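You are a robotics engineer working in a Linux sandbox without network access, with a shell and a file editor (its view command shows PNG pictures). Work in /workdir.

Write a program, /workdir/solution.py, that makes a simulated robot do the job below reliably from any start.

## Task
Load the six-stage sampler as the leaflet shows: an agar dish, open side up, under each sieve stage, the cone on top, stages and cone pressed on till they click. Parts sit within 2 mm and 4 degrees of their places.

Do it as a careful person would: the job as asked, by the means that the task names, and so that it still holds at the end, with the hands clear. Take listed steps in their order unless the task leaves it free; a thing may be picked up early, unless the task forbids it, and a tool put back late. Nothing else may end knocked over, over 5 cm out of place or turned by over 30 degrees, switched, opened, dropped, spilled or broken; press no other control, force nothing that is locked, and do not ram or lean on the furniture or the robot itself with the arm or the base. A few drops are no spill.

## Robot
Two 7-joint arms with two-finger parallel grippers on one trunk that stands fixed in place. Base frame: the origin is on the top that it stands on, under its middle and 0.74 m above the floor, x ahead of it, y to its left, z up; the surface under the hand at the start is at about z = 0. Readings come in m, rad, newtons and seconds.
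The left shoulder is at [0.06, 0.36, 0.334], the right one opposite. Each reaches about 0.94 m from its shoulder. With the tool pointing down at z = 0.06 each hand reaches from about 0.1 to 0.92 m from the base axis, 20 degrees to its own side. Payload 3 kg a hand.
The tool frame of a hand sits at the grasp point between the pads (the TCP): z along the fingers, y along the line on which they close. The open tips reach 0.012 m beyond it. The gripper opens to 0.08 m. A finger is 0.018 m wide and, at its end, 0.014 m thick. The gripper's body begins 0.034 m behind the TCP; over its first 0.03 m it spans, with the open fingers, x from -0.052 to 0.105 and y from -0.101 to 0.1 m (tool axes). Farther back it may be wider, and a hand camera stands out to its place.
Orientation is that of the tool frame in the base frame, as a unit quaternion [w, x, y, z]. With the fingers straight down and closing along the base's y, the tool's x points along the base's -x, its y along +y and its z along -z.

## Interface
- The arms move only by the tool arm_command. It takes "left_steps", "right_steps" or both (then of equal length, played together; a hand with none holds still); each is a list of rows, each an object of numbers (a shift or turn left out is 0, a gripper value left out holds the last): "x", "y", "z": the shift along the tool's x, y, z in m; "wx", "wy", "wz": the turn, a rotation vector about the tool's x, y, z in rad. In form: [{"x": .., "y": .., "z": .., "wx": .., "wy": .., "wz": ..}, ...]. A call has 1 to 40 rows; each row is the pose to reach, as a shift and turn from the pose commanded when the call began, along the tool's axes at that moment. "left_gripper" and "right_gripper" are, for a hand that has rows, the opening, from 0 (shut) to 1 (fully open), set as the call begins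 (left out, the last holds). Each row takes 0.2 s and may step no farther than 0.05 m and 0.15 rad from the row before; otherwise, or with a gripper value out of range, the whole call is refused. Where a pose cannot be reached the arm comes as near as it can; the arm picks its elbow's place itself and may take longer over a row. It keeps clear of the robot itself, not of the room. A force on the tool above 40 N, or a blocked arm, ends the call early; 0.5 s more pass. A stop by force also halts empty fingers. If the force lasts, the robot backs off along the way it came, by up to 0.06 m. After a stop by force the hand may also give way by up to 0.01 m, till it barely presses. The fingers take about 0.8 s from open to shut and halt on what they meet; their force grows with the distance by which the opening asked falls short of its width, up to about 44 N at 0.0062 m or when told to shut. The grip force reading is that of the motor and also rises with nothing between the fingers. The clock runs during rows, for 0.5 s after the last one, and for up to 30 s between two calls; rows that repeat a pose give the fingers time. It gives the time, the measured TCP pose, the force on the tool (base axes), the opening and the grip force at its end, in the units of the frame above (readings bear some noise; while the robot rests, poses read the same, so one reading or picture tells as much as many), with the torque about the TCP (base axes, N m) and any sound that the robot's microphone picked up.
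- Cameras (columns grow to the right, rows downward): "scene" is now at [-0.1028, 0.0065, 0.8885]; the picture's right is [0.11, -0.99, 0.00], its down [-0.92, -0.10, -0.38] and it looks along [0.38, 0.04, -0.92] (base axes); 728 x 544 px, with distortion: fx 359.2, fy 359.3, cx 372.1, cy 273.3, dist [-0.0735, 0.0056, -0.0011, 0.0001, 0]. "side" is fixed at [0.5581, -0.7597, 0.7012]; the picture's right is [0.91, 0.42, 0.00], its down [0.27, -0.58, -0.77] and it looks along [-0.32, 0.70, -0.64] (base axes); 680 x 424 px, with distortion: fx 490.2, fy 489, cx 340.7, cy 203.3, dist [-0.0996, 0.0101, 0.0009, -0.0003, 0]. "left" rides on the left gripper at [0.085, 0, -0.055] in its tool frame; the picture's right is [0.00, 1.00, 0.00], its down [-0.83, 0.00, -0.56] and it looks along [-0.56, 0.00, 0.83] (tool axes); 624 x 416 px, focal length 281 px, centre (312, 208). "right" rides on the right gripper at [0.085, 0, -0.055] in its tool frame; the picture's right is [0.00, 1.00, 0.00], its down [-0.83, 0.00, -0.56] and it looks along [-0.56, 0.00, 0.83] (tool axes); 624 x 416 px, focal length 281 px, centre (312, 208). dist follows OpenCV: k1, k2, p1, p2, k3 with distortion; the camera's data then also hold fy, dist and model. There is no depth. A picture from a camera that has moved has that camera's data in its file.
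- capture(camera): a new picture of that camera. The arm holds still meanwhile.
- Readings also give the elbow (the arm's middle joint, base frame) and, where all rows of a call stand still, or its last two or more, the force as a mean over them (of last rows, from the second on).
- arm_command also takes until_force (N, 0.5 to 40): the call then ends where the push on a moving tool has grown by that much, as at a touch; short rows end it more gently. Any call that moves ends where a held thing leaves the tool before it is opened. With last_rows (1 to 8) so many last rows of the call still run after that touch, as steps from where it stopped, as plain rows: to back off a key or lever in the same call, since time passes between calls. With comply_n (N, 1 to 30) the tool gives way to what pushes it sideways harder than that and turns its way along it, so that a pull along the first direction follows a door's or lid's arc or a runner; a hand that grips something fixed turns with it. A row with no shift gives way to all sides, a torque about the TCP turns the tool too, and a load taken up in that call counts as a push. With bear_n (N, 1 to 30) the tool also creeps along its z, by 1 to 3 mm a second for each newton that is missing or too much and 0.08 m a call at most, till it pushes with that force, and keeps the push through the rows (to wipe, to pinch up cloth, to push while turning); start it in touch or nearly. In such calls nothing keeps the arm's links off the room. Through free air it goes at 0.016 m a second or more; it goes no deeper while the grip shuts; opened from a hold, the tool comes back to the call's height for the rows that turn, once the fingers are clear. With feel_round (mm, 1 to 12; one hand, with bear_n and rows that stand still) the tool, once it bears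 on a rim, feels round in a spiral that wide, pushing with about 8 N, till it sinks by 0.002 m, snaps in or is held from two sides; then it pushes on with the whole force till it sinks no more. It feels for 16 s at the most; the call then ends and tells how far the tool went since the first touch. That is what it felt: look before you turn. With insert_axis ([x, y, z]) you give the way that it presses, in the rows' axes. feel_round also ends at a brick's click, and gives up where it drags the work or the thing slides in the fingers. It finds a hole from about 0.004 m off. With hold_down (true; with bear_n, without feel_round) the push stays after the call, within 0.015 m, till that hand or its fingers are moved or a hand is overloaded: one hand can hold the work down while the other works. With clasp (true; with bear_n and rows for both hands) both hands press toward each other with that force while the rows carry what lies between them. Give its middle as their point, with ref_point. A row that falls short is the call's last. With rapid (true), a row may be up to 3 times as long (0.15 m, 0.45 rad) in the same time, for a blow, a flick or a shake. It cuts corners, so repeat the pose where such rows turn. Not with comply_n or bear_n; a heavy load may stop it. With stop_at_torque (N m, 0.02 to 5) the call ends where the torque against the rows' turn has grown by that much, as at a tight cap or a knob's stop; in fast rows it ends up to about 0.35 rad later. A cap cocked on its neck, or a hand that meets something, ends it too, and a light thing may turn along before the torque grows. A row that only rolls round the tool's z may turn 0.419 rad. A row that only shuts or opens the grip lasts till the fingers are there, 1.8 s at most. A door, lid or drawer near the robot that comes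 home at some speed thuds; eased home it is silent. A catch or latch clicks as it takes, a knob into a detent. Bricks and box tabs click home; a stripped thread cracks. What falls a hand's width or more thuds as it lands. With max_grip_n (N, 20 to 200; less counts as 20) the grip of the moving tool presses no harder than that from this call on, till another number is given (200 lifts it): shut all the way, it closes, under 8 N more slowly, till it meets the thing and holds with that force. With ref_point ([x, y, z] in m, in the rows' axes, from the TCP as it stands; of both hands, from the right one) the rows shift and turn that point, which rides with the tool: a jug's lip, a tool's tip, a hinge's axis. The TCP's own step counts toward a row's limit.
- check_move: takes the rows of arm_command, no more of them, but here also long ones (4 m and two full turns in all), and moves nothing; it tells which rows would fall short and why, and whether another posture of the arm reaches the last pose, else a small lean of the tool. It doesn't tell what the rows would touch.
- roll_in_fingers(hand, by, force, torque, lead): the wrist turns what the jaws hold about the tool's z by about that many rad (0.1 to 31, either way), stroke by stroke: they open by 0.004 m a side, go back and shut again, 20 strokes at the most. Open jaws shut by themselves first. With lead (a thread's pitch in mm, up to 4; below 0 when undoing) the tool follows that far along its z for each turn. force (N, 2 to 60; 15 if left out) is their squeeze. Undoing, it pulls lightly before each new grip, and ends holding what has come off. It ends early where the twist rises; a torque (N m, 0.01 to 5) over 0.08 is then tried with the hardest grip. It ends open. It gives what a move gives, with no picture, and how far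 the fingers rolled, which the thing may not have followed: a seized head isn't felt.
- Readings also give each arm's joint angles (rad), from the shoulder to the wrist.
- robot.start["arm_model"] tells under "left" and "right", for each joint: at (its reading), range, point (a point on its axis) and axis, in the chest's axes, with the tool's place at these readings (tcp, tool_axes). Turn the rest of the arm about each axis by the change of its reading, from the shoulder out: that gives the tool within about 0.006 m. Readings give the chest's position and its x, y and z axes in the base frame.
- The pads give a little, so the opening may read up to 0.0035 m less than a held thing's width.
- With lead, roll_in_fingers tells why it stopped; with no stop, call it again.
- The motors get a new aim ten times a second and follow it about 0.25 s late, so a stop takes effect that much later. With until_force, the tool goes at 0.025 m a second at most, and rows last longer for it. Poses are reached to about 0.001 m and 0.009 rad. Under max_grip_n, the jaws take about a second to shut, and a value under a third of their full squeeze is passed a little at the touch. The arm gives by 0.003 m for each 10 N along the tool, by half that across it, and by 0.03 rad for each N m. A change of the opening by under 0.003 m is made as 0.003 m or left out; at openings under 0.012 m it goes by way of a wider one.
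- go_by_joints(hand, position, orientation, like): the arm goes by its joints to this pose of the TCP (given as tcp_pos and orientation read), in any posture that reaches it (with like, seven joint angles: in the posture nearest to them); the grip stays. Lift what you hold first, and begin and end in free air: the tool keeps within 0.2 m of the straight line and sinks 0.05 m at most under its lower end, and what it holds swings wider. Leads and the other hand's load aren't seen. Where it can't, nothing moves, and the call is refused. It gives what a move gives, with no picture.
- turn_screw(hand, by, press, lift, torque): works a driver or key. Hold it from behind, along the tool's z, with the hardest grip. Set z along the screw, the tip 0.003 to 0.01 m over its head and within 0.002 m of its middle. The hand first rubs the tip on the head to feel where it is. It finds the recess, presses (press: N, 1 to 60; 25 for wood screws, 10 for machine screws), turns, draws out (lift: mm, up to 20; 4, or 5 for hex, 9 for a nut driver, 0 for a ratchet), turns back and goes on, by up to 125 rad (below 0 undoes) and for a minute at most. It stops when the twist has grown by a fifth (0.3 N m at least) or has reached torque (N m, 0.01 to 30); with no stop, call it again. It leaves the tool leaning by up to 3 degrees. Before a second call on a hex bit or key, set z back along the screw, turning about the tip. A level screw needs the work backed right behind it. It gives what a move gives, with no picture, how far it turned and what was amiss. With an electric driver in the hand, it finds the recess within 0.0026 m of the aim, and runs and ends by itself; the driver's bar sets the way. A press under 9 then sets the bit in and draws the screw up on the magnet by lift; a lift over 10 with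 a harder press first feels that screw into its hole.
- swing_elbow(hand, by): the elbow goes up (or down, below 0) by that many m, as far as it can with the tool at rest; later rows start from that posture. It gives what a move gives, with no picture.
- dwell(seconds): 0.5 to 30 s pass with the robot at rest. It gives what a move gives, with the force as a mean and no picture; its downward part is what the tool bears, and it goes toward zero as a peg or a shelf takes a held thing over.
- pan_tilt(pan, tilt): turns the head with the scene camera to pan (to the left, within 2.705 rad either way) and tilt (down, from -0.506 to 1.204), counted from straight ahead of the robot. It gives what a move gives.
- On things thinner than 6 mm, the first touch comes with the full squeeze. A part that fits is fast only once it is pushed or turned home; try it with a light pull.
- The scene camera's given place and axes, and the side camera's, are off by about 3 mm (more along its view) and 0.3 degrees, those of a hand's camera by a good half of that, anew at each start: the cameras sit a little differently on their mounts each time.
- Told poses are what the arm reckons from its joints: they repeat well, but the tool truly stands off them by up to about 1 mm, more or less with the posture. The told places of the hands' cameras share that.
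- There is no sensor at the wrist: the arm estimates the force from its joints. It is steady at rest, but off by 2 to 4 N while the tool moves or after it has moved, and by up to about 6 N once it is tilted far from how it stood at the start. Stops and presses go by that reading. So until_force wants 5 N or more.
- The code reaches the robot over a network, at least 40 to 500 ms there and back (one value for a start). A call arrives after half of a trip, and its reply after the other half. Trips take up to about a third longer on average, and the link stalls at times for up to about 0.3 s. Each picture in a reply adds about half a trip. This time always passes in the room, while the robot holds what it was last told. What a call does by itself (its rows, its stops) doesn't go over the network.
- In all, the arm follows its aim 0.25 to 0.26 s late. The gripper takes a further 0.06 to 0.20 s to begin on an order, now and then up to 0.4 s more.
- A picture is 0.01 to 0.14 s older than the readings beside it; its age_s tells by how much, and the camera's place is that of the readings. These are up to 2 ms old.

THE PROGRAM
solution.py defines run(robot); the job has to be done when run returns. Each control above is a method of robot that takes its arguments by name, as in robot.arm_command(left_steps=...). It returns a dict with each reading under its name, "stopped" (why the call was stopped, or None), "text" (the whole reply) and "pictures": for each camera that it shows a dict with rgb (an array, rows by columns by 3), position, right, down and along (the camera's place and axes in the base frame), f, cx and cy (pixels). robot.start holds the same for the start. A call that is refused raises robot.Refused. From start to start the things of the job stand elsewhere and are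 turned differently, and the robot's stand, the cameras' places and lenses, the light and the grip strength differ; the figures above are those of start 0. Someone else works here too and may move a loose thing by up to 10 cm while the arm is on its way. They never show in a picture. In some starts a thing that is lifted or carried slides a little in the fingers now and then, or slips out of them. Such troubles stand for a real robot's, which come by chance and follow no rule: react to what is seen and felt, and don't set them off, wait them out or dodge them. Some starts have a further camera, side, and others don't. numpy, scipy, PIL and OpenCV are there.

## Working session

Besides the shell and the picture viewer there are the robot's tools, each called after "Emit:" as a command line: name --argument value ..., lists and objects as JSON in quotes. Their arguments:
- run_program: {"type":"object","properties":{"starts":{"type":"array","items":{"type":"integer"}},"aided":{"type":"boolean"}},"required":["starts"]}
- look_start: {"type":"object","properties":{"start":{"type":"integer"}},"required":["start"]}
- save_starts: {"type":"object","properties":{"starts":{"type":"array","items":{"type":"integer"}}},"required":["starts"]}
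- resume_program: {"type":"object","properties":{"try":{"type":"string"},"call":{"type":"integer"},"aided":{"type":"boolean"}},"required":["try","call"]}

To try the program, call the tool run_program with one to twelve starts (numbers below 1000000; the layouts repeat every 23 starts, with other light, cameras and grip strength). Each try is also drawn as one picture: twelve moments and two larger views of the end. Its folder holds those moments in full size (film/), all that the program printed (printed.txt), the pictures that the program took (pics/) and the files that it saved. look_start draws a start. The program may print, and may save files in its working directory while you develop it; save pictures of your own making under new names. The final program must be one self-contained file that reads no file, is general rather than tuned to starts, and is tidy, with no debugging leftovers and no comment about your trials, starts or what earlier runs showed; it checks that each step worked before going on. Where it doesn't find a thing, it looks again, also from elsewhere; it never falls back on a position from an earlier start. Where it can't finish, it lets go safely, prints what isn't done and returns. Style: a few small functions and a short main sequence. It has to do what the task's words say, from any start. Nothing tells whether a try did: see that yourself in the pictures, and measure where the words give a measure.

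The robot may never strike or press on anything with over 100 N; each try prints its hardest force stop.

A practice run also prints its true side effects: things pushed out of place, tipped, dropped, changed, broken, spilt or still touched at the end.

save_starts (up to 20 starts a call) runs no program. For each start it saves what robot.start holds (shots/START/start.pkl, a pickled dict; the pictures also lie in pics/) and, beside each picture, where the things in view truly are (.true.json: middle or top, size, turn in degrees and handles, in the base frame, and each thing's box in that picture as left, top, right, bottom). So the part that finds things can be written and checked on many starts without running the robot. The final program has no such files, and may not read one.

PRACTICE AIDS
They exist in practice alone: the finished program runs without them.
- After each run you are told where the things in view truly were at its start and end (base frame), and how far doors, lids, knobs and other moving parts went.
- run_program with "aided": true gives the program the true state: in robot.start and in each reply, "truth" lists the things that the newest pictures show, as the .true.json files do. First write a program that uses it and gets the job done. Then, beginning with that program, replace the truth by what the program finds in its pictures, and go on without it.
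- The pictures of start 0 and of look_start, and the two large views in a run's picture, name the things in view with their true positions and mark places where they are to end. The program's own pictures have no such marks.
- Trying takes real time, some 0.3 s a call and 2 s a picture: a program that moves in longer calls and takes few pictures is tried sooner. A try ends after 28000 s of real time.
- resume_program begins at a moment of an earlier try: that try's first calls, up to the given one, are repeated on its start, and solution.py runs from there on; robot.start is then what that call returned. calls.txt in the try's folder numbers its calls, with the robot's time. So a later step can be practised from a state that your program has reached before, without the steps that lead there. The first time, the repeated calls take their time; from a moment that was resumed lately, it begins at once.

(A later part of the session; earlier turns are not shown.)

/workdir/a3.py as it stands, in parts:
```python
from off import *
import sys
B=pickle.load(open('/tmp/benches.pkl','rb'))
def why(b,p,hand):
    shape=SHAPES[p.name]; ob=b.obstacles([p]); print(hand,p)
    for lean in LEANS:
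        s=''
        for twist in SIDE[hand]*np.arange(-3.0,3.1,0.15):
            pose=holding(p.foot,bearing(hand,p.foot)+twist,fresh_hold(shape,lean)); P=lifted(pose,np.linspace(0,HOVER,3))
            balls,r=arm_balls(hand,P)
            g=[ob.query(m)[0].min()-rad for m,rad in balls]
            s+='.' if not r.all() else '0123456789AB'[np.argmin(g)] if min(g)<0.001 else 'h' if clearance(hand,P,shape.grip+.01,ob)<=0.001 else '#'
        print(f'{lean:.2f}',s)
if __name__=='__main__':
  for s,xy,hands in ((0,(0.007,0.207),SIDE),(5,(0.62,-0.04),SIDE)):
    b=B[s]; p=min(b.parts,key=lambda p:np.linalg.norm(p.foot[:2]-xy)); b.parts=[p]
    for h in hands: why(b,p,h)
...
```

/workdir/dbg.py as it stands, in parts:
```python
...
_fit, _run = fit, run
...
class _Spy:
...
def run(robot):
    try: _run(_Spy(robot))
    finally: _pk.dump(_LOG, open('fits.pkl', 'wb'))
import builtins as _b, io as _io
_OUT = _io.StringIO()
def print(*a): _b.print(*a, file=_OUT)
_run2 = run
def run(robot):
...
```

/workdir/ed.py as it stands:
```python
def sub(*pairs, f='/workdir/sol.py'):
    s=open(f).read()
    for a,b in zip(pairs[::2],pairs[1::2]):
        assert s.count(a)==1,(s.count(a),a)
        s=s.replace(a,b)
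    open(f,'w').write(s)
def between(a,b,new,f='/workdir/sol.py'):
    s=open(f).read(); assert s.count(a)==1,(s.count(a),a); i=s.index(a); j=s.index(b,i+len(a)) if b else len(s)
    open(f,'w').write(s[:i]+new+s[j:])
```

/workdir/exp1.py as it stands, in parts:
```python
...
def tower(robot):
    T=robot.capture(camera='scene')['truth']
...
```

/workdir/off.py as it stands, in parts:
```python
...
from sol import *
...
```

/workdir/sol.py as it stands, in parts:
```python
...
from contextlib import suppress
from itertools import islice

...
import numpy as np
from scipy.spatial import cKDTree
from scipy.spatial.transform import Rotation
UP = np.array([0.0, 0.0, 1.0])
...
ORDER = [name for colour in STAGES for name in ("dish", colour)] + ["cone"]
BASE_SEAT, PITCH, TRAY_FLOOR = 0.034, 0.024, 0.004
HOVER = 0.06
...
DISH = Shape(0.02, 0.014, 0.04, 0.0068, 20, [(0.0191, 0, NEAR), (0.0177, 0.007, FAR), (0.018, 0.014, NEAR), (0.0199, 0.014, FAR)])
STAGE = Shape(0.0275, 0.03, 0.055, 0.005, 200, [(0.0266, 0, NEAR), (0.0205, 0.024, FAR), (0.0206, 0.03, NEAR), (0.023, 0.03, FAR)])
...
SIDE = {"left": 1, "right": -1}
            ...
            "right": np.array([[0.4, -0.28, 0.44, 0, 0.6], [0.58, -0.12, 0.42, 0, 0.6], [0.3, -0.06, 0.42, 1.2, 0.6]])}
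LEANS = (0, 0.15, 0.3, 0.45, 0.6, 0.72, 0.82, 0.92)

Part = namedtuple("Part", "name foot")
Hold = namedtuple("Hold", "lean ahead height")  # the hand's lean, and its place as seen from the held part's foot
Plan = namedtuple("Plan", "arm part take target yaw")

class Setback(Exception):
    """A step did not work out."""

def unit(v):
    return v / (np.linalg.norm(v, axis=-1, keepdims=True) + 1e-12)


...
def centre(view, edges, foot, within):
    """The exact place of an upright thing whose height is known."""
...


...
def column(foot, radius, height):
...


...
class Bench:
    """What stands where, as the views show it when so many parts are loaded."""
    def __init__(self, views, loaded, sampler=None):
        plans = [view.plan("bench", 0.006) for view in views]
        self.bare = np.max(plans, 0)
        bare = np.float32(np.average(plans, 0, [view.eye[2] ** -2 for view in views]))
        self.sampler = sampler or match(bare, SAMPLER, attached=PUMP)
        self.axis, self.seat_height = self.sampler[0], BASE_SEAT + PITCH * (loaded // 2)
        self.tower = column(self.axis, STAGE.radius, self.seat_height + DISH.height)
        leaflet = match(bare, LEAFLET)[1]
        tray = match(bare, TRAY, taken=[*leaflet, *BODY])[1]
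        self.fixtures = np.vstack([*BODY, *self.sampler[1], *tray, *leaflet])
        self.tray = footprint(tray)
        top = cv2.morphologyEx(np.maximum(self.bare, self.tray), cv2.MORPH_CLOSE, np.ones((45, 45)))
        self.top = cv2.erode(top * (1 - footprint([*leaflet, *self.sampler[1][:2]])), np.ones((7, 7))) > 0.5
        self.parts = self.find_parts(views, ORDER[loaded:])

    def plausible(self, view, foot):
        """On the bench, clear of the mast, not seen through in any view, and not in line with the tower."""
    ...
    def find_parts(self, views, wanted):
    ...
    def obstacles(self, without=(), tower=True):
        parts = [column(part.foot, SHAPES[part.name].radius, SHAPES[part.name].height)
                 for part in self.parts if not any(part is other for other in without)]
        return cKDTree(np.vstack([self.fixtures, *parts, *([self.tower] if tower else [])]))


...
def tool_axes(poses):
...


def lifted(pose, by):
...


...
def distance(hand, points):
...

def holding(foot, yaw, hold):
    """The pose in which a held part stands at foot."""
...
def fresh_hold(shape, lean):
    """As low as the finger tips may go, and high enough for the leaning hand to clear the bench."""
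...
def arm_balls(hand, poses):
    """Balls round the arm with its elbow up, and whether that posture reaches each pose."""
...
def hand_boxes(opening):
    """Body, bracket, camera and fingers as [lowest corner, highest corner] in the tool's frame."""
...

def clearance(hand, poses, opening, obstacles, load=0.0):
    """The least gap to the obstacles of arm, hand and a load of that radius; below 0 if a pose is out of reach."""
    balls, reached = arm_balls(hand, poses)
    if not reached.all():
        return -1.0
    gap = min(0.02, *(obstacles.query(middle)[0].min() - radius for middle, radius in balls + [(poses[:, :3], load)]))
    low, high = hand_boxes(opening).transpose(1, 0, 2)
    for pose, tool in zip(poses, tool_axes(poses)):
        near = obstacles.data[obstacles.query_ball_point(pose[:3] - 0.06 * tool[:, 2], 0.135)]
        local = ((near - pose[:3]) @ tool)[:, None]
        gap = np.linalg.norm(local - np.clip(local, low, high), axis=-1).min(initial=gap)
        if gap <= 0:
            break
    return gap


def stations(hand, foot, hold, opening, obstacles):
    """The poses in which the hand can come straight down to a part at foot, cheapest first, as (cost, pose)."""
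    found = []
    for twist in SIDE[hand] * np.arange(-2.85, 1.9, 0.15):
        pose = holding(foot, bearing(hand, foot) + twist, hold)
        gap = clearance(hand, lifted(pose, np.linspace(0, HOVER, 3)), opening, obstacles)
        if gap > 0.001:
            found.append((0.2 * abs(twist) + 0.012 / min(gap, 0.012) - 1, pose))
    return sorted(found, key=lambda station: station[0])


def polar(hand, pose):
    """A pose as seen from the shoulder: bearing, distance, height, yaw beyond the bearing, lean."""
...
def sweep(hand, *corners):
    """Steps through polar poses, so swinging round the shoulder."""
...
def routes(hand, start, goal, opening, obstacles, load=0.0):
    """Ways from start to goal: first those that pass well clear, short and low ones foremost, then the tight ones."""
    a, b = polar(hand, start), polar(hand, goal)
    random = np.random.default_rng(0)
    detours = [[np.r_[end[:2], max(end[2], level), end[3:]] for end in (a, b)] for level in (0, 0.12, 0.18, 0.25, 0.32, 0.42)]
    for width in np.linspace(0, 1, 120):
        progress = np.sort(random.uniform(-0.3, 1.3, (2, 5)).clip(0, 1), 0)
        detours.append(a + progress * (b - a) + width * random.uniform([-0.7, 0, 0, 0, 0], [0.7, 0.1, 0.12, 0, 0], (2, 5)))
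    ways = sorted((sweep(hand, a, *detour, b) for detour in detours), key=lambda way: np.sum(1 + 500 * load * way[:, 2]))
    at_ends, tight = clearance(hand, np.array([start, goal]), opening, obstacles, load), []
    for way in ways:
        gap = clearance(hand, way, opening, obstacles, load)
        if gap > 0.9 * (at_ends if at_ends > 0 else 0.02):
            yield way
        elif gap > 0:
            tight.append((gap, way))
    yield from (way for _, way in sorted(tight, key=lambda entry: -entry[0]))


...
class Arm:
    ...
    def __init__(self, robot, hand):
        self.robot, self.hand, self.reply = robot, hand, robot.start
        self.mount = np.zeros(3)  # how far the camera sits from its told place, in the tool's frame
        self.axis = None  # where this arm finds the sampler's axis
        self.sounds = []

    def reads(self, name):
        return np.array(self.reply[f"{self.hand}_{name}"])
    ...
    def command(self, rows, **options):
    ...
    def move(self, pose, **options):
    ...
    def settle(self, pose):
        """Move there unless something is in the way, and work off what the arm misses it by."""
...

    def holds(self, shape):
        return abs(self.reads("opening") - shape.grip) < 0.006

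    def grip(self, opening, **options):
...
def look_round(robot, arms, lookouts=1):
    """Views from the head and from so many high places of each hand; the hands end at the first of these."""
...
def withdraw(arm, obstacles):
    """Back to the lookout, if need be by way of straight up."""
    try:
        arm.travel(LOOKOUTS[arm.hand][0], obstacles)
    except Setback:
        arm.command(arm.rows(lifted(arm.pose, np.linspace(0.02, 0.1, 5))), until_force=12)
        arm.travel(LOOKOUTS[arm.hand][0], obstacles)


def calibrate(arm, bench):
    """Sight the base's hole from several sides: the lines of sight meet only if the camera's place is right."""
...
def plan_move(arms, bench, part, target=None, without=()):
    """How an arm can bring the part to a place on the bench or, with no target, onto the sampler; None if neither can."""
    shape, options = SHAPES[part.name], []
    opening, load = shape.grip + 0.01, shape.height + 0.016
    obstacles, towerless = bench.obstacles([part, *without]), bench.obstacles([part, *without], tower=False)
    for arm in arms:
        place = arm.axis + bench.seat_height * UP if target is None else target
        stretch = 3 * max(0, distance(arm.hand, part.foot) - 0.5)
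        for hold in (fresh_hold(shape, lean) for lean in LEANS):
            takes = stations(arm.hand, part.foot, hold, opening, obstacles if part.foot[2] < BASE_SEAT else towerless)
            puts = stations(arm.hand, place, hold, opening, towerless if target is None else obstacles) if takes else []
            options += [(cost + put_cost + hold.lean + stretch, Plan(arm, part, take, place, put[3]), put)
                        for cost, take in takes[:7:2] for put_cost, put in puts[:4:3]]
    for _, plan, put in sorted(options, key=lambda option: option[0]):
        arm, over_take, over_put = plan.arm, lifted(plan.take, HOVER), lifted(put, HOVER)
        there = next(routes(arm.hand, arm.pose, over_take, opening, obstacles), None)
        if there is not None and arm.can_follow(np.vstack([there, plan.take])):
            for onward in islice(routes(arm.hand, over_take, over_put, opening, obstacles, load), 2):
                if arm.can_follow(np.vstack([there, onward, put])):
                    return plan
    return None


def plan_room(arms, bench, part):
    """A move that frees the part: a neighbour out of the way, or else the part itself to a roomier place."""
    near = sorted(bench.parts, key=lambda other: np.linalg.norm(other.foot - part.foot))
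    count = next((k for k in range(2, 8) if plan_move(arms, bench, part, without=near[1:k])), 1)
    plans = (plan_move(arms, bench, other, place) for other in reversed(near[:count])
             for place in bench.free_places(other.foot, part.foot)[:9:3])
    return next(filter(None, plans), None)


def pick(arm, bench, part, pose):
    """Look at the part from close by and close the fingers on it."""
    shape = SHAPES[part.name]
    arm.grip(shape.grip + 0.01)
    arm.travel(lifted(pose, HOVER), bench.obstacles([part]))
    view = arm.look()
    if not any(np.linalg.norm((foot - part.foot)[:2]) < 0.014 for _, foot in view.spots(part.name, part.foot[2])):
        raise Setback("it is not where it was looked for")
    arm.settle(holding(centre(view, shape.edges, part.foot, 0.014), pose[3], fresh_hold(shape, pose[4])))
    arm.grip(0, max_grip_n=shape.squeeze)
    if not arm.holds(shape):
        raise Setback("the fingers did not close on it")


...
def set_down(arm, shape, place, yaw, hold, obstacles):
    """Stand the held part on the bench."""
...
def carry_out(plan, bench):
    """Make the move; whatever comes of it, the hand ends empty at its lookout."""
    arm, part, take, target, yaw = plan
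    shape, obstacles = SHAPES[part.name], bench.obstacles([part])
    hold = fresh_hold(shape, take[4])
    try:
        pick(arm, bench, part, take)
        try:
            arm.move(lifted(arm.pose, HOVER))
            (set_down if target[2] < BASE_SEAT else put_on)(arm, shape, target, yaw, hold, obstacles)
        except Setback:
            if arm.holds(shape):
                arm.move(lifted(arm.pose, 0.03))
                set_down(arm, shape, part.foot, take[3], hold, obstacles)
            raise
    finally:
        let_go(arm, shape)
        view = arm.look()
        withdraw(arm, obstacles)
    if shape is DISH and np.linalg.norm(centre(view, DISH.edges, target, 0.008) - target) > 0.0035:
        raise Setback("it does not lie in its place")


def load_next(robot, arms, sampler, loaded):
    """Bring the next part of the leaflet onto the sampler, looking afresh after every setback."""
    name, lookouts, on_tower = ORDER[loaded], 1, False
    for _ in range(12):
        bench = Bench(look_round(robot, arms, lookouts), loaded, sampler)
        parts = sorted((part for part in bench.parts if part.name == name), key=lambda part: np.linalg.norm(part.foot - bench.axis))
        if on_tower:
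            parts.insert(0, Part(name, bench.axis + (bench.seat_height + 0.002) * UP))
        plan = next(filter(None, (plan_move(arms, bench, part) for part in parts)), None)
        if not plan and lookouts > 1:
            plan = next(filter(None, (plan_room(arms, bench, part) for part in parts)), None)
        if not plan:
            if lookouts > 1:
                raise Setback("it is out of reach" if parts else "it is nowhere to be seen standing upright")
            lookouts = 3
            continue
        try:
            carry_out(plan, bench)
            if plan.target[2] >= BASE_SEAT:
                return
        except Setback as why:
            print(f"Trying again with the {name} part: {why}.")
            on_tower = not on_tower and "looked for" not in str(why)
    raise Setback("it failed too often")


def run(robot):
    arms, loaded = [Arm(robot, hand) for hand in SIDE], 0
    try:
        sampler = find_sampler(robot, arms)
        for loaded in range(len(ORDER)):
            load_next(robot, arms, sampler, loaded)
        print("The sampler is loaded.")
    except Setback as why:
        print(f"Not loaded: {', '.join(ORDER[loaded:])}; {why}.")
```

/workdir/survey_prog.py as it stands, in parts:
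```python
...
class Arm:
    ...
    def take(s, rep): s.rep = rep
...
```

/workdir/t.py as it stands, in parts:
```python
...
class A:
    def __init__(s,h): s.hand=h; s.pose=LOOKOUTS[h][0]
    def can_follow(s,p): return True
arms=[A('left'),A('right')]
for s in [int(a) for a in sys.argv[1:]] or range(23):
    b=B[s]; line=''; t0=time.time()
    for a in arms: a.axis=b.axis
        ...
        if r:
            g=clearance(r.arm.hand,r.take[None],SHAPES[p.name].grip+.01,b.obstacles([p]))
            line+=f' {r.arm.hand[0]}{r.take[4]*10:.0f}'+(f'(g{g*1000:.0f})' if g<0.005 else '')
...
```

```bash
cd /workdir && python - <<'E'
from ed import *
sub('''        progress = np.sort(random.uniform(-0.3, 1.3, (2, 5)).clip(0, 1), 0)
        detours.append(a + progress * (b - a) + width * random.uniform([-0.7, 0, 0, 0, 0], [0.7, 0.1, 0.12, 0, 0], (2, 5)))
''','''        first, last = [a, b] + width * random.uniform(-1, 1, (2, 1)) * [1, 0, 0, 0, 0]
        progress = np.sort(random.uniform(-0.3, 1.3, (2, 5)).clip(0, 1), 0)
        detours.append([first, *(first + progress * (last - first) + width * random.random((2, 5)) * [0, 0.1, 0.12, 0, 0]), last])
''',
"from scipy.spatial import cKDTree","from scipy.spatial import KDTree",
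"        return cKDTree(np.vstack([self.fixtures, *parts, *([self.tower] if tower else [])]))",
"        return Obstacles(KDTree(np.vstack([self.fixtures, *parts, *([self.tower] if tower else [])])), self.margin)",
"        self.parts = self.find_parts(views, ORDER[loaded:])\n","        self.parts = self.find_parts(views, ORDER[loaded:])\n        self.margin = 0.0\n",
'Plan = namedtuple(','Obstacles = namedtuple("Obstacles", "points margin")\nPlan = namedtuple(',
"        self.sounds = []\n","        self.sounds = []\n        self.bumps = []  # poses that something kept the hand from\n",
"LEANS = (","MARGINS = (0.003, 0, -0.003, -0.006)  # round obstacles; the last ones use up what the models have to spare\nLEANS = (")
between("def clearance(","def stations(",'''def clearance(hand, poses, opening, obstacles, load=0.0):
    """The least gap to the obstacles of arm, hand and a load of that radius; below 0 if a pose is out of reach."""
    (points, margin), (balls, reached) = obstacles, arm_balls(hand, poses)
    if not reached.all():
        return -1.0
    gap = min(0.02, *(points.query(middle, distance_upper_bound=0.1)[0].min() - radius
                      for middle, radius in balls + [(poses[:, :3], load)]))
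    low, high = hand_boxes(opening).transpose(1, 0, 2)
    for pose, tool in zip(poses, tool_axes(poses)):
        if gap > margin:
            near = points.data[points.query_ball_point(pose[:3] - 0.06 * tool[:, 2], 0.135)]
            beyond = abs(((near - pose[:3]) @ tool)[:, None] - (low + high) / 2) - (high - low) / 2
            gap = (np.linalg.norm(beyond.clip(0), axis=-1) + beyond.max(-1).clip(None, 0)).min(initial=gap)
    return gap - margin


def jaws(shape, margin):
    """How far the fingers open to take such a part."""
    return shape.grip + (0.01 if margin >= 0 else 0.005)


''')
sub("    opening, load = shape.grip + 0.01, shape.height + 0.016\n","    opening, load = jaws(shape, bench.margin), shape.height + 0.016\n",
'''            options += [(cost + put_cost + hold.lean + stretch, Plan(arm, part, take, place, put[3]), put)
''','''            takes = sorted(((cost + 12 * arm.bumped_near(take), take) for cost, take in takes), key=lambda option: option[0])
            options += [(cost + put_cost + hold.lean + stretch, Plan(arm, part, take, place, put[3]), put)
''',
'''    def holds(self, shape):''','''    def bumped_near(self, pose):
        return sum(np.exp(-np.linalg.norm((pose - bump) * [30, 30, 0, 3, 3])) for bump in self.bumps)

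    def holds(self, shape):''',
"range(2, 8) if plan_move","range(2, 7) if plan_move",
"    arm.grip(shape.grip + 0.01)\n","    arm.grip(jaws(shape, bench.margin))\n",
'''    arm.settle(holding(centre(view, shape.edges, part.foot, 0.014), pose[3], fresh_hold(shape, pose[4])))
''','''    pose = holding(centre(view, shape.edges, part.foot, 0.014), pose[3], fresh_hold(shape, pose[4]))
    try:
        arm.move(lifted(pose, 0.04))
        arm.settle(pose)
    except Setback:
        arm.bumps.append(pose)
        raise
''',
'''def pick(arm''','''def plan_anyhow(arms, bench, parts):
    """A move that loads or frees one of the parts, with as much room to spare as can be had."""
    for bench.margin, planner, part in product(MARGINS, (plan_move, plan_room), parts):
        plan = planner(arms, bench, part)
        if plan:
            return plan
    raise Setback("it is out of reach" if parts else "it is nowhere to be seen standing upright")


def pick(arm''',
"import islice","import islice, product")
between("def load_next(","def run(",'''def next_move(robot, arms, sampler, loaded, on_tower):
    """Look and plan; where that gives no easy move, look from more places and try harder. Gives the plan and the bench."""
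    for lookouts in (1, 3):
        bench = Bench(look_round(robot, arms, lookouts), loaded, sampler)
        parts = [Part(ORDER[loaded], bench.axis + (bench.seat_height + 0.002) * UP)] * on_tower
        parts += sorted((part for part in bench.parts if part.name == ORDER[loaded]),
                        key=lambda part: np.linalg.norm(part.foot - bench.axis))
        for plan in filter(None, (plan_move(arms, bench, part) for part in parts)):
            return plan, bench
    return plan_anyhow(arms, bench, parts), bench


def load_next(robot, arms, sampler, loaded):
    """Bring the next part of the leaflet onto the sampler. A part that got away is first looked for on the tower."""
    on_tower = False
    for _ in range(14):
        plan, bench = next_move(robot, arms, sampler, loaded, on_tower)
        try:
            carry_out(plan, bench)
            if plan.target[2] >= BASE_SEAT:
                return
        except Setback as why:
            print(f"Another try with the {plan.part.name} part: {why}.")
            on_tower = isinstance(why, Lost)
    raise Setback("it failed too often")


''')
sub("        self.margin = 0.0\n","        self.margin = MARGINS[0]\n",
'''def unit(v):''','''class Lost(Setback):
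    """A part got away from the fingers."""


def unit(v):''',
'''        except Setback:
            if arm.holds(shape):
                arm.move(lifted(arm.pose, 0.03))
                set_down(arm, shape, part.foot, take[3], hold, obstacles)
            raise
''','''        except Setback as why:
            arm.command(np.zeros((2, 3)))
            if not arm.holds(shape):
                raise Lost("it left the fingers") from why
            arm.move(lifted(arm.pose, 0.03))
            set_down(arm, shape, part.foot, take[3], hold, obstacles)
            raise
''',
'raise Setback("it does not lie in its place")','raise Lost("it does not lie in its place")')
E
sed -i "s/    b=B\[s\]; line=''/    b=B[s]; line=''/; s/        r=next(filter(None,(plan_move.*/        b.margin=MARGINS[0]\n        try: r=plan_anyhow(arms,b,ps)\n        except Setback: r=None/; s/g=clearance(r.arm.hand,r.take\[None\],SHAPES\[p.name\].grip+.01,b.obstacles(\[p\]))/g=b.margin+clearance(r.arm.hand,r.take[None],jaws(SHAPES[p.name],b.margin),b.obstacles([p]))/" t.py; python t.py 0 5 6 7 12 17 22
```

```text
Traceback (most recent call last):
  File "/workdir/t.py", line 16, in <module>
    try: r=plan_anyhow(arms,b,ps)
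           ~~~~~~~~~~~^^^^^^^^^^^
  File "/workdir/sol.py", line 591, in plan_anyhow
    plan = planner(arms, bench, part)
  File "/workdir/sol.py", line 566, in plan_move
    takes = sorted(((cost + 12 * arm.bumped_near(take), take) for cost, take in takes), key=lambda option: option[0])
  File "/workdir/sol.py", line 566, in <genexpr>
    takes = sorted(((cost + 12 * arm.bumped_near(take), take) for cost, take in takes), key=lambda option: option[0])
                                 ^^^^^^^^^^^^^^^
AttributeError: 'A' object has no attribute 'bumped_near'
```

```bash
cd /workdir && sed -i "s/    def can_follow(s,p): return True/    def can_follow(s,p): return True\n    def bumped_near(s,p): return 0/" t.py; python t.py 0 5 6 7 12 17 22
```

```text
Traceback (most recent call last):
  File "/workdir/t.py", line 17, in <module>
    try: r=plan_anyhow(arms,b,ps)
           ~~~~~~~~~~~^^^^^^^^^^^
  File "/workdir/sol.py", line 591, in plan_anyhow
    plan = planner(arms, bench, part)
  File "/workdir/sol.py", line 585, in plan_room
    return next(filter(None, plans), None)
  File "/workdir/sol.py", line 584, in <genexpr>
    for place in bench.free_places(other.foot, part.foot)[:9:3])
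                 ~~~~~~~~~~~~~~~~~^^^^^^^^^^^^^^^^^^^^^^^
  File "/workdir/sol.py", line 276, in free_places
    room = np.minimum(self.obstacles().query(places + 0.02 * UP)[0], np.linalg.norm(places - away_from, axis=1) / 2)
                      ^^^^^^^^^^^^^^^^^^^^^^
AttributeError: 'Obstacles' object has no attribute 'query'
```

```bash
cd /workdir && sed -i "s/self.obstacles().query(/self.obstacles().points.query(/" sol.py; python t.py 0 5 6 7 12 17 22
```

```text
0  l4 l2 l2 l4[blue [0.29 0.39]->[0.34 0.5 ]] l9 l0 l2 r3 r0 l4 NONE[yellow [0.01 0.21]] r8 l2 l0 143
5  l4 l2 r0 l2 r9 l2 r0 l2 r0 l2 r0(g-3) l6 l0 25
6  l2 l3 r4 r0[red [0.17 0.16]->[0.38 0.3 ]] l9 r2 l2 r2 r0 r3 l2 l0 l2 l0 12
7  l0 l0 l9 l2 l2 l2 r3 l0 l0 l2 l6(g4) l0 l2 11
12  l0 l4 l6(g4) r3 l0 l2 l4 l0 l6 r0 r3 l2 l0 10
17  r4 l3 l3 l3 r2 l3 l9 l3 r2 r0(g2) l7(g4) l3 l2 13
22  l2 r0 l9 l7 r0 l2 r9 l2 r4 l8[cone [0.06 0.22]->[0.34 0.5 ]] r6 r6 l6 l2 12
```

```bash
cd /workdir && cat > a8.py <<'E'
from a3 import *
b=B[0]; b.margin=0; p=min(b.parts,key=lambda p:np.linalg.norm(p.foot[:2]-(0.007,0.207))); b.parts=[q for q in b.parts if q.name in('yellow','red','cone')]
b.seat_height=BASE_SEAT+PITCH*4; b.tower=column(b.axis,STAGE.radius,b.seat_height+DISH.height); ob=b.obstacles([p])
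for lean in (0.72,0.82,0.92):
    h=fresh_hold(STAGE,lean); T=stations('left',p.foot,h,0.065,ob)
    for c,t in T[::2]:
        q=polar('left',lifted(t,HOVER)); s=''
        for db in np.arange(0,1.9,0.1):
            P=sweep('left',q+[db,0,0,0,0]); balls,r=arm_balls('left',P); g=[ob.points.query(m)[0].min()-rad for m,rad in balls]
            s+=f' {"0123456789AB"[np.argmin(g)]}:{min(g)*1000:.0f}' if r.all() else ' .'
        print(q,s)
E
python a8.py
```

```text
[-1.92  0.16  0.08 -0.44  0.72]  0:33 0:4 0:-20 0:-33 0:-29 0:-9 0:18 0:47 4:67 2:68 1:67 1:73 1:85 1:102 3:104 3:104 3:104 3:104 3:104
[-1.92  0.16  0.08 -0.3   0.72]  0:9 0:-17 0:-36 0:-36 0:-18 0:9 0:39 4:55 4:67 1:64 1:68 1:78 1:94 3:108 3:107 3:108 3:107 3:108 3:107
[-1.92  0.16  0.08 -0.44  0.82]  0:35 0:3 0:-26 0:-48 0:-47 0:-25 0:6 0:38 4:50 1:49 1:47 1:52 1:66 1:85 3:105 3:102 3:104 3:109 3:113
[-1.92  0.16  0.08 -0.74  0.82]  7:78 0:57 0:26 0:-2 0:-26 0:-37 0:-29 0:-6 0:22 0:52 1:62 1:56 1:58 1:67 0:82 4:97 4:98 4:97 4:98
[-1.92  0.16  0.08 -0.3   0.82]  0:8 0:-23 0:-49 0:-52 0:-33 0:-2 4:29 4:38 1:49 1:44 1:47 1:59 1:78 1:101 3:101 3:101 3:105 3:113 3:116
[-1.92  0.16  0.09 -0.44  0.92]  7:38 0:4 0:-29 0:-49 0:-45 0:-36 0:-3 4:21 4:34 1:35 1:31 1:36 1:51 1:72 1:98 3:95 3:97 3:102 3:112
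[-1.92  0.16  0.09 -0.74  0.92]  7:74 7:53 0:29 0:-3 0:-31 0:-49 0:-45 0:-21 0:10 0:42 1:50 1:41 1:42 0:49 0:63 0:84 3:101 3:102 3:106
[-1.92  0.16  0.09 -1.04  0.92]  4:85 4:86 7:71 1:54 0:27 0:-0 0:-21 0:-30 0:-22 0:-1 0:26 0:55 1:60 0:56 0:56 0:63 0:78 4:85 4:85
[-1.93  0.16  0.09 -1.19  0.92]  4:71 4:71 4:71 4:71 1:55 0:29 0:6 0:-11 0:-16 0:-8 0:11 0:36 0:62 1:69 0:63 0:64 4:71 4:71 4:71
```

```bash
cd /workdir && python - <<'E'
from ed import *
between("            takes = sorted(((cost + 12","def plan_room(",'''            options += [(cost + put_cost + hold.lean + stretch + 12 * arm.bumped_near(take), arm, take, put, place)
                        for cost, take in takes for put_cost, put in puts[:8:3]]
    failed = []
    for _, arm, take, put, place in sorted(options, key=lambda option: option[0]):
        traits = np.array([SIDE[arm.hand], take[3], 2 * take[4], put[3] / 2])
        if any(np.linalg.norm(traits - other) < 0.28 for other in failed):
            continue
        there = next(routes(arm.hand, arm.pose, lifted(take, HOVER), opening, obstacles), None)
        if there is not None and arm.can_follow(np.vstack([there, take])):
            for onward in islice(routes(arm.hand, there[-1], lifted(put, HOVER), opening, obstacles, load), 2):
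                if arm.can_follow(np.vstack([there, onward, put])):
                    return Plan(arm, part, take, place, put[3])
        failed.append(traits)
    return None


''')
sub("        detours.append([first, *(first + progress * (last - first) + width * random.random((2, 5)) * [0, 0.1, 0.12, 0, 0]), last])\n",
"        aside = width * random.uniform([0, -0.03, 0, -0.4, -0.2], [0, 0.1, 0.12, 0.4, 0.2], (2, 5))\n        detours.append([first, *(first + progress * (last - first) + aside), last])\n")
E
python t.py 0; cat > a9.py <<'E'
from a3 import *
exec(open('t.py').read().split('for s in')[0])
b=B[0]
b.seat_height=BASE_SEAT+PITCH*4; b.tower=column(b.axis,STAGE.radius,b.seat_height+DISH.height)
for a in arms: a.axis=b.axis
for x in np.arange(-0.03,0.22,0.03):
    s=''
    for y in np.arange(0.06,0.55,0.03):
        p=Part('red',np.array([x,y,0])); b.parts=[p]; c='-'
        if distance('left',p.foot)<0.115 or np.hypot(x,y)<0.08: s+='   '; continue
        for k,b.margin in enumerate(MARGINS[::3]):
            r=plan_move(arms,b,p)
            if r: c=r.arm.hand[0]+str(k); break
        s+=f'{c:3}'
    print(f'{x:5.2f}',s,flush=True)
E
timeout 500 python a9.py
```

```text
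0  l4 l2 l2 l4[blue [0.29 0.39]->[0.34 0.5 ]] l9 l0 l2 r3 r0 l4 l9(g1) r8 l2 l0 29
-0.03    r1 r0 r0 r1 -  -  -                 l0 l0 l0 l0 
 0.00    r0 r0 r0 l0 -  l1                      l0 l0 l0 
 0.03    r0 r0 r0 l0 l0 l0                      l0 l0 l0 
 0.06 r1 r0 r0 l0 l0 l0 l1                      l0 l0 l0 
 0.09 r0 r0 r0 r0 l0 l0 l0                      l0 l0 l0 
 0.12 r0 r0 l0 r0 r0 l0 l0                      l0 l0 l0 
 0.15 r0 r0 r0 r0 r0 r0 r0 l0                l0 l0 l0 l0 
 0.18 r0 r0 r0 r0 r0 r0 r0 r0 l0 l0 l0 l0 l0 l0 l0 l0 l0 
 0.21 r0 r0 r0 r0 r0 r0 r0 r0 l0 l0 l0 l0 l0 l0 l0 l0 l0 
```

```bash
cd /workdir && python - <<'E'
from ed import *
sub('''    try: _run(_Spy(robot))
''','''    try:
        _run(_Spy(robot))
        T = {tuple(t['centre']): t for c in ('scene', 'left', 'right') for t in robot.capture(camera=c).get('truth') or []}.values()
        P = [t for t in T if t['name'][-4:] in ('tage', 'cone', 'dish')]
        print('END', [(t['name'][-4], round((t['foot_top_z'][0] - .034) * 1000 + 12) % 24 - 12, t['tilt']) for t in P if t['tilt'] > 1 or round((t['foot_top_z'][0] - .034) * 1000) % 24], len(P), P and np.ptp([t['centre'][:2] for t in P], axis=0) * 1000)
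''',f='dbg.py')
E
cat sol.py dbg.py > solution.py
```

```text
(no output)
```

Emit:
run_program --starts '[0,5,6,2,9,22]' --aided true

```text
start 0: the program ran to its end; ended at 672 s after 447 calls; force stops 0; side effects: none; picture: runs/014_start0/film.png
truly, at the start (base frame, m): small agar dish middle [0.448, -0.236, 0.007], turned 49.0 degrees; small agar dish middle [0.304, -0.222, 0.011], turned 42.0 degrees; small agar dish middle [0.353, -0.066, 0.007], turned 83.0 degrees; small agar dish middle [0.282, -0.089, 0.007], turned 124.0 degrees; small agar dish middle [0.419, -0.134, 0.007], turned 15.0 degrees; small agar dish middle [0.166, -0.45, 0.007], turned -10.0 degrees; sieve stage middle [0.387, 0.303, 0.015], turned -7.0 degrees; sieve stage middle [0.191, 0.393, 0.015], turned -44.0 degrees; sieve stage middle [0.291, 0.393, 0.015], turned -162.0 degrees; sieve stage middle [0.192, 0.147, 0.015], turned -74.0 degrees; sieve stage middle [0.007, 0.207, 0.015], turned 27.0 degrees; sieve stage middle [0.361, 0.169, 0.015], turned -158.0 degrees; inlet cone middle [0.351, 0.065, 0.026], turned -91.0 degrees; leaflet middle [0.584, 0.122, 0.133], turned -88.0 degrees; dish tray middle [0.312, -0.252, 0.005], turned -86.0 degrees
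truly, at the end (base frame, m): small agar dish middle [0.224, -0.002, 0.137], turned 160.0 degrees; small agar dish middle [0.223, -0.003, 0.113], turned 95.0 degrees; small agar dish middle [0.224, -0.003, 0.065], turned 98.0 degrees; small agar dish middle [0.224, -0.002, 0.041], turned -178.0 degrees; small agar dish middle [0.224, -0.003, 0.089], turned -57.0 degrees; small agar dish middle [0.166, -0.45, 0.007], turned -10.0 degrees; sieve stage middle [0.224, -0.003, 0.049], turned -24.0 degrees; sieve stage middle [0.224, -0.003, 0.073], turned -123.0 degrees; sieve stage middle [0.224, -0.003, 0.097], turned 124.0 degrees; sieve stage middle [0.224, -0.003, 0.121], turned -83.0 degrees; sieve stage middle [0.007, 0.207, 0.015], turned 27.0 degrees; sieve stage middle [0.361, 0.169, 0.015], turned -158.0 degrees; inlet cone middle [0.351, 0.065, 0.026], turned -91.0 degrees; dish tray middle [0.312, -0.252, 0.005], turned -86.0 degrees
Another try with the black part: it left the fingers.
Another try with the black part: it is not where it was looked for.
plan_room for purple: blue
seen_hold SLID [11.67  0.86  1.  ]
plan_room for yellow: None
plan_room for yellow: None
plan_room for yellow: None
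plan_room for yellow: None
Not loaded: yellow, dish, red, cone; it is out of reach.
END [('d', -10, 0), ('t', -10, 0), ('t', -10, 0), ('c', -10, 0)] 13 [354. 657.]

start 5: the program ran to its end; ended at 495 s after 414 calls; force stops 39, the hardest at 66 N; side effects: none; picture: runs/014_start5/film.png
truly, at the start (base frame, m): small agar dish middle [0.278, 0.319, 0.007], turned -110.0 degrees; small agar dish middle [0.383, -0.008, 0.011], turned 177.0 degrees; small agar dish middle [0.189, 0.07, 0.007], turned 49.0 degrees; small agar dish middle [0.515, 0.044, 0.007], turned -38.0 degrees; small agar dish middle [0.621, -0.028, 0.007], turned 123.0 degrees; small agar dish middle [0.505, -0.033, 0.007], turned -176.0 degrees; sieve stage middle [0.44, 0.406, 0.015], turned -22.0 degrees; sieve stage middle [0.416, 0.09, 0.015], turned 1.0 degrees; sieve stage middle [0.474, 0.569, 0.015], turned 126.0 degrees; sieve stage middle [0.245, 0.619, 0.015], turned 18.0 degrees; sieve stage middle [0.338, 0.509, 0.015], turned -154.0 degrees; sieve stage middle [0.257, 0.405, 0.015], turned -155.0 degrees; inlet cone middle [0.497, 0.287, 0.026], turned -109.0 degrees; leaflet middle [0.669, 0.293, 0.133], turned -92.0 degrees; dish tray middle [0.35, -0.111, 0.005], turned -98.0 degrees
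truly, at the end (base frame, m): small agar dish middle [0.303, 0.191, 0.041], turned -98.0 degrees; small agar dish middle [0.383, -0.008, 0.011], turned 177.0 degrees; small agar dish middle [0.515, 0.044, 0.007], turned -38.0 degrees; small agar dish middle [0.621, -0.028, 0.007], turned 123.0 degrees; small agar dish middle [0.505, -0.033, 0.007], turned -176.0 degrees; sieve stage middle [0.43, 0.084, 0.015], turned -43.0 degrees; sieve stage middle [0.43, 0.084, 0.039], turned -1.0 degrees; sieve stage middle [0.474, 0.569, 0.015], turned 126.0 degrees; sieve stage middle [0.245, 0.619, 0.015], turned 18.0 degrees; sieve stage middle [0.338, 0.509, 0.015], turned -154.0 degrees; sieve stage middle [0.257, 0.405, 0.015], turned -155.0 degrees; inlet cone middle [0.497, 0.287, 0.026], turned -109.0 degrees
rt: it is not where it was looked for.
Another try with the purple part: it is not where it was looked for.
Another try with the purple part: it is not where it was looked for.
Another try with the purple part: it is not where it was looked for.
Another try with the purple part: it is not where it was looked for.
Another try with the purple part: it is not where it was looked for.
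Another try with the purple part: it is not where it was looked for.
Not loaded: purple, dish, blue, dish, green, dish, yellow, dish, red, cone; it failed too often.
END [('d', -6, 0), ('d', -10, 0), ('d', -10, 0), ('d', -10, 0), ('t', -10, 0), ('t', -10, 0), ('t', -10, 0), ('t', -10, 0), ('t', -10, 0), ('t', -10,

start 6: the program ran to its end; ended at 653 s after 417 calls; force stops 0; side effects: none; picture: runs/014_start6/film.png
truly, at the start (base frame, m): small agar dish middle [0.371, 0.016, 0.007], turned 132.0 degrees; small agar dish middle [0.335, -0.22, 0.011], turned -86.0 degrees; small agar dish middle [0.242, -0.131, 0.011], turned -89.0 degrees; small agar dish middle [0.431, -0.152, 0.007], turned 173.0 degrees; small agar dish middle [0.157, 0.012, 0.007], turned -35.0 degrees; small agar dish middle [0.445, -0.263, 0.007], turned -147.0 degrees; sieve stage middle [0.249, 0.525, 0.015], turned 109.0 degrees; sieve stage middle [0.157, 0.261, 0.015], turned 127.0 degrees; sieve stage middle [0.467, 0.408, 0.015], turned 0.0 degrees; sieve stage middle [0.279, 0.244, 0.015], turned -97.0 degrees; sieve stage middle [0.357, 0.519, 0.015], turned 149.0 degrees; sieve stage middle [0.172, 0.156, 0.015], turned 4.0 degrees; inlet cone middle [0.474, 0.177, 0.026], turned 28.0 degrees; leaflet middle [0.65, 0.236, 0.133], turned -92.0 degrees
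truly, at the end (base frame, m): small agar dish middle [0.285, 0.117, 0.041], turned 133.0 degrees; small agar dish middle [0.335, -0.22, 0.011], turned -86.0 degrees; small agar dish middle [0.242, -0.131, 0.011], turned -89.0 degrees; small agar dish middle [0.431, -0.152, 0.007], turned 173.0 degrees; small agar dish middle [0.157, 0.012, 0.007], turned -35.0 degrees; small agar dish middle [0.445, -0.263, 0.007], turned -147.0 degrees; sieve stage middle [0.249, 0.525, 0.015], turned 109.0 degrees; sieve stage middle [0.157, 0.261, 0.015], turned 127.0 degrees; sieve stage middle [0.467, 0.408, 0.015], turned 0.0 degrees; sieve stage middle [0.279, 0.244, 0.015], turned -97.0 degrees; sieve stage middle [0.357, 0.519, 0.015], turned 149.0 degrees; sieve stage middle [0.172, 0.156, 0.015], turned 4.0 degrees; inlet cone middle [0.474, 0.177, 0.026], turned 28.0 degrees
 the dish part: it does not lie in its place.
seen_hold SLID [ 0.94 -6.45  2.87]
Another try with the dish part: it does not lie in its place.
seen_hold SLID [ 1.04 -7.98  5.26]
Another try with the dish part: it does not lie in its place.
seen_hold SLID [-0.26 -6.84  2.66]
Another try with the dish part: it does not lie in its place.
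seen_hold SLID [ 0.63 -5.95  2.4 ]
Another try with the dish part: it does not lie in its place.
Not loaded: dish, black, dish, purple, dish, blue, dish, green, dish, yellow, dish, red, cone; it failed too often.
END [('d', -6, 0), ('d', -6, 0), ('d', -10, 0), ('d', -10, 0), ('d', -10, 0), ('t', -10, 0), ('t', -10, 0), ('t', -10, 0), ('t', -10, 0), ('t', -10, 0

start 2: the program ran to its end; ended at 977 s after 1220 calls; force stops 4, the hardest at 65 N; side effects: none; picture: runs/014_start2/film.png
truly, at the start (base frame, m): small agar dish middle [0.101, 0.149, 0.007], turned 157.0 degrees; small agar dish middle [0.386, -0.173, 0.011], turned -48.0 degrees; small agar dish middle [0.308, -0.028, 0.011], turned 156.0 degrees; small agar dish middle [0.316, 0.288, 0.007], turned 159.0 degrees; small agar dish middle [0.424, 0.199, 0.007], turned 163.0 degrees; small agar dish middle [0.125, 0.073, 0.007], turned -37.0 degrees; sieve stage middle [0.259, 0.453, 0.015], turned 29.0 degrees; sieve stage middle [0.128, 0.249, 0.015], turned 98.0 degrees; sieve stage middle [0.222, 0.574, 0.015], turned 114.0 degrees; sieve stage middle [0.376, 0.442, 0.015], turned 131.0 degrees; sieve stage middle [0.34, 0.576, 0.015], turned -73.0 degrees; sieve stage middle [0.213, 0.363, 0.015], turned -96.0 degrees; inlet cone middle [0.428, 0.314, 0.026], turned -96.0 degrees; leaflet middle [0.588, 0.346, 0.133], turned -82.0 degrees
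truly, at the end (base frame, m): small agar dish middle [0.248, 0.167, 0.065], turned -113.0 degrees; small agar dish middle [0.386, -0.173, 0.011], turned -48.0 degrees; small agar dish middle [0.308, -0.028, 0.011], turned 156.0 degrees; small agar dish middle [0.249, 0.167, 0.041], turned 95.0 degrees; small agar dish middle [0.424, 0.199, 0.007], turned 163.0 degrees; small agar dish middle [0.125, 0.073, 0.007], turned -37.0 degrees; sieve stage middle [0.248, 0.166, 0.049], turned -24.0 degrees; sieve stage middle [0.128, 0.249, 0.015], turned 98.0 degrees; sieve stage middle [0.222, 0.574, 0.015], turned 114.0 degrees; sieve stage middle [0.376, 0.442, 0.015], turned 131.0 degrees; sieve stage middle [0.34, 0.576, 0.015], turned -73.0 degrees; sieve stage middle [0.213, 0.363, 0.015], turned -96.0 degrees; inlet cone middle [0.428, 0.314, 0.026], turned -96.0 degrees; leaflet middle [0.588, 0.346, 0.133], turned -82.0 degrees
or purple: None
plan_room for purple: None
plan_room for purple: None
Another try with the purple part: the left arm did not arrive (stopped in row 2 (left hand): the force on the tool changed by as much as was asked; th
plan_room for purple: None
plan_room for purple: None
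plan_room for purple: None
Another try with the purple part: the left arm did not arrive (stopped in row 2 (left hand): the force on the tool changed by as much as was asked; th
Not loaded: purple, dish, blue, dish, green, dish, yellow, dish, red, cone; it failed too often.
END [('d', -6, 0), ('d', -6, 0), ('d', -10, 0), ('d', -10, 0), ('t', -10, 0), ('t', -10, 0), ('t', -10, 0), ('t', -10, 0), ('t', -10, 0), ('c', -10, 0

start 9: the program ran to its end; ended at 578 s after 504 calls; force stops 0; side effects: none; picture: runs/014_start9/film.png
truly, at the start (base frame, m): small agar dish middle [0.271, -0.418, 0.007], turned -174.0 degrees; small agar dish middle [0.478, 0.092, 0.007], turned -148.0 degrees; small agar dish middle [0.467, -0.063, 0.007], turned -164.0 degrees; small agar dish middle [0.189, -0.169, 0.007], turned 139.0 degrees; small agar dish middle [0.293, -0.212, 0.011], turned -18.0 degrees; small agar dish middle [0.148, -0.27, 0.007], turned 164.0 degrees; sieve stage middle [0.428, 0.314, 0.015], turned 172.0 degrees; sieve stage middle [0.328, 0.346, 0.015], turned 67.0 degrees; sieve stage middle [0.506, 0.414, 0.015], turned -88.0 degrees; sieve stage middle [0.215, 0.308, 0.015], turned -175.0 degrees; sieve stage middle [0.397, 0.233, 0.015], turned -86.0 degrees; sieve stage middle [0.367, 0.094, 0.015], turned 128.0 degrees; inlet cone middle [0.166, 0.206, 0.026], turned 93.0 degrees; leaflet middle [0.633, 0.143, 0.133], turned -90.0 degrees
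truly, at the end (base frame, m): small agar dish middle [0.269, 0.053, 0.161], turned -95.0 degrees; small agar dish middle [0.27, 0.053, 0.065], turned 112.0 degrees; small agar dish middle [0.27, 0.053, 0.041], turned -146.0 degrees; small agar dish middle [0.269, 0.053, 0.089], turned 117.0 degrees; small agar dish middle [0.269, 0.052, 0.113], turned 40.0 degrees; small agar dish middle [0.268, 0.052, 0.137], turned -177.0 degrees; sieve stage middle [0.269, 0.053, 0.049], turned 106.0 degrees; sieve stage middle [0.269, 0.053, 0.073], turned 22.0 degrees; sieve stage middle [0.269, 0.053, 0.097], turned -142.0 degrees; sieve stage middle [0.269, 0.053, 0.121], turned 131.0 degrees; sieve stage middle [0.269, 0.053, 0.145], turned -121.0 degrees; sieve stage middle [0.269, 0.053, 0.169], turned 136.0 degrees; inlet cone middle [0.269, 0.053, 0.205], turned 78.0 degrees
Another try with the dish part: it is not where it was looked for.
The sampler is loaded.
END [('c', 1, 0)] 13 [2. 1.]

start 22: the program ran to its end; ended at 887 s after 762 calls; force stops 0; side effects: none; picture: runs/014_start22/film.png
truly, at the start (base frame, m): small agar dish middle [0.311, -0.048, 0.007], turned 123.0 degrees; small agar dish middle [0.25, -0.433, 0.007], turned 133.0 degrees; small agar dish middle [0.503, -0.081, 0.007], turned 89.0 degrees; small agar dish middle [0.377, 0.078, 0.007], turned -172.0 degrees; small agar dish middle [0.06, -0.084, 0.007], turned 117.0 degrees; small agar dish middle [0.312, -0.159, 0.011], turned -81.0 degrees; sieve stage middle [0.283, 0.115, 0.015], turned 19.0 degrees; sieve stage middle [0.215, 0.376, 0.015], turned 82.0 degrees; sieve stage middle [0.327, 0.203, 0.015], turned -172.0 degrees; sieve stage middle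 [0.37, 0.299, 0.015], turned -119.0 degrees; sieve stage middle [0.089, 0.119, 0.015], turned -160.0 degrees; sieve stage middle [0.22, 0.288, 0.015], turned -34.0 degrees; inlet cone middle [0.06, 0.224, 0.026], turned 30.0 degrees; leaflet middle [0.544, 0.188, 0.133], turned -84.0 degrees; dish tray middle [0.268, -0.23, 0.005], turned -87.0 degrees
truly, at the end (base frame, m): small agar dish middle [0.187, 0.021, 0.041], turned 155.0 degrees; small agar dish middle [0.186, 0.021, 0.161], turned -131.0 degrees; small agar dish middle [0.186, 0.021, 0.137], turned -124.0 degrees; small agar dish middle [0.186, 0.021, 0.089], turned -138.0 degrees; small agar dish middle [0.186, 0.022, 0.065], turned 96.0 degrees; small agar dish middle [0.186, 0.022, 0.113], turned -14.0 degrees; sieve stage middle [0.186, 0.021, 0.049], turned 2.0 degrees; sieve stage middle [0.186, 0.021, 0.073], turned -17.0 degrees; sieve stage middle [0.186, 0.021, 0.097], turned 148.0 degrees; sieve stage middle [0.187, 0.021, 0.121], turned -177.0 degrees; sieve stage middle [0.187, 0.021, 0.145], turned -88.0 degrees; sieve stage middle [0.187, 0.021, 0.169], turned -79.0 degrees; inlet cone middle [0.101, 0.216, 0.021], turned -58.0 degrees
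re it was looked for.
Another try with the cone part: it is not where it was looked for.
Another try with the cone part: it is not where it was looked for.
Another try with the cone part: it is not where it was looked for.
Another try with the cone part: it is not where it was looked for.
Another try with the cone part: it is not where it was looked for.
Another try with the cone part: it is not where it was looked for.
Another try with the cone part: it is not where it was looked for.
Another try with the cone part: it is not where it was looked for.
Another try with the cone part: it is not where it was looked for.
Not loaded: cone; it failed too often.
END [('c', -10, 111)] 13 [ 86. 195.]
```

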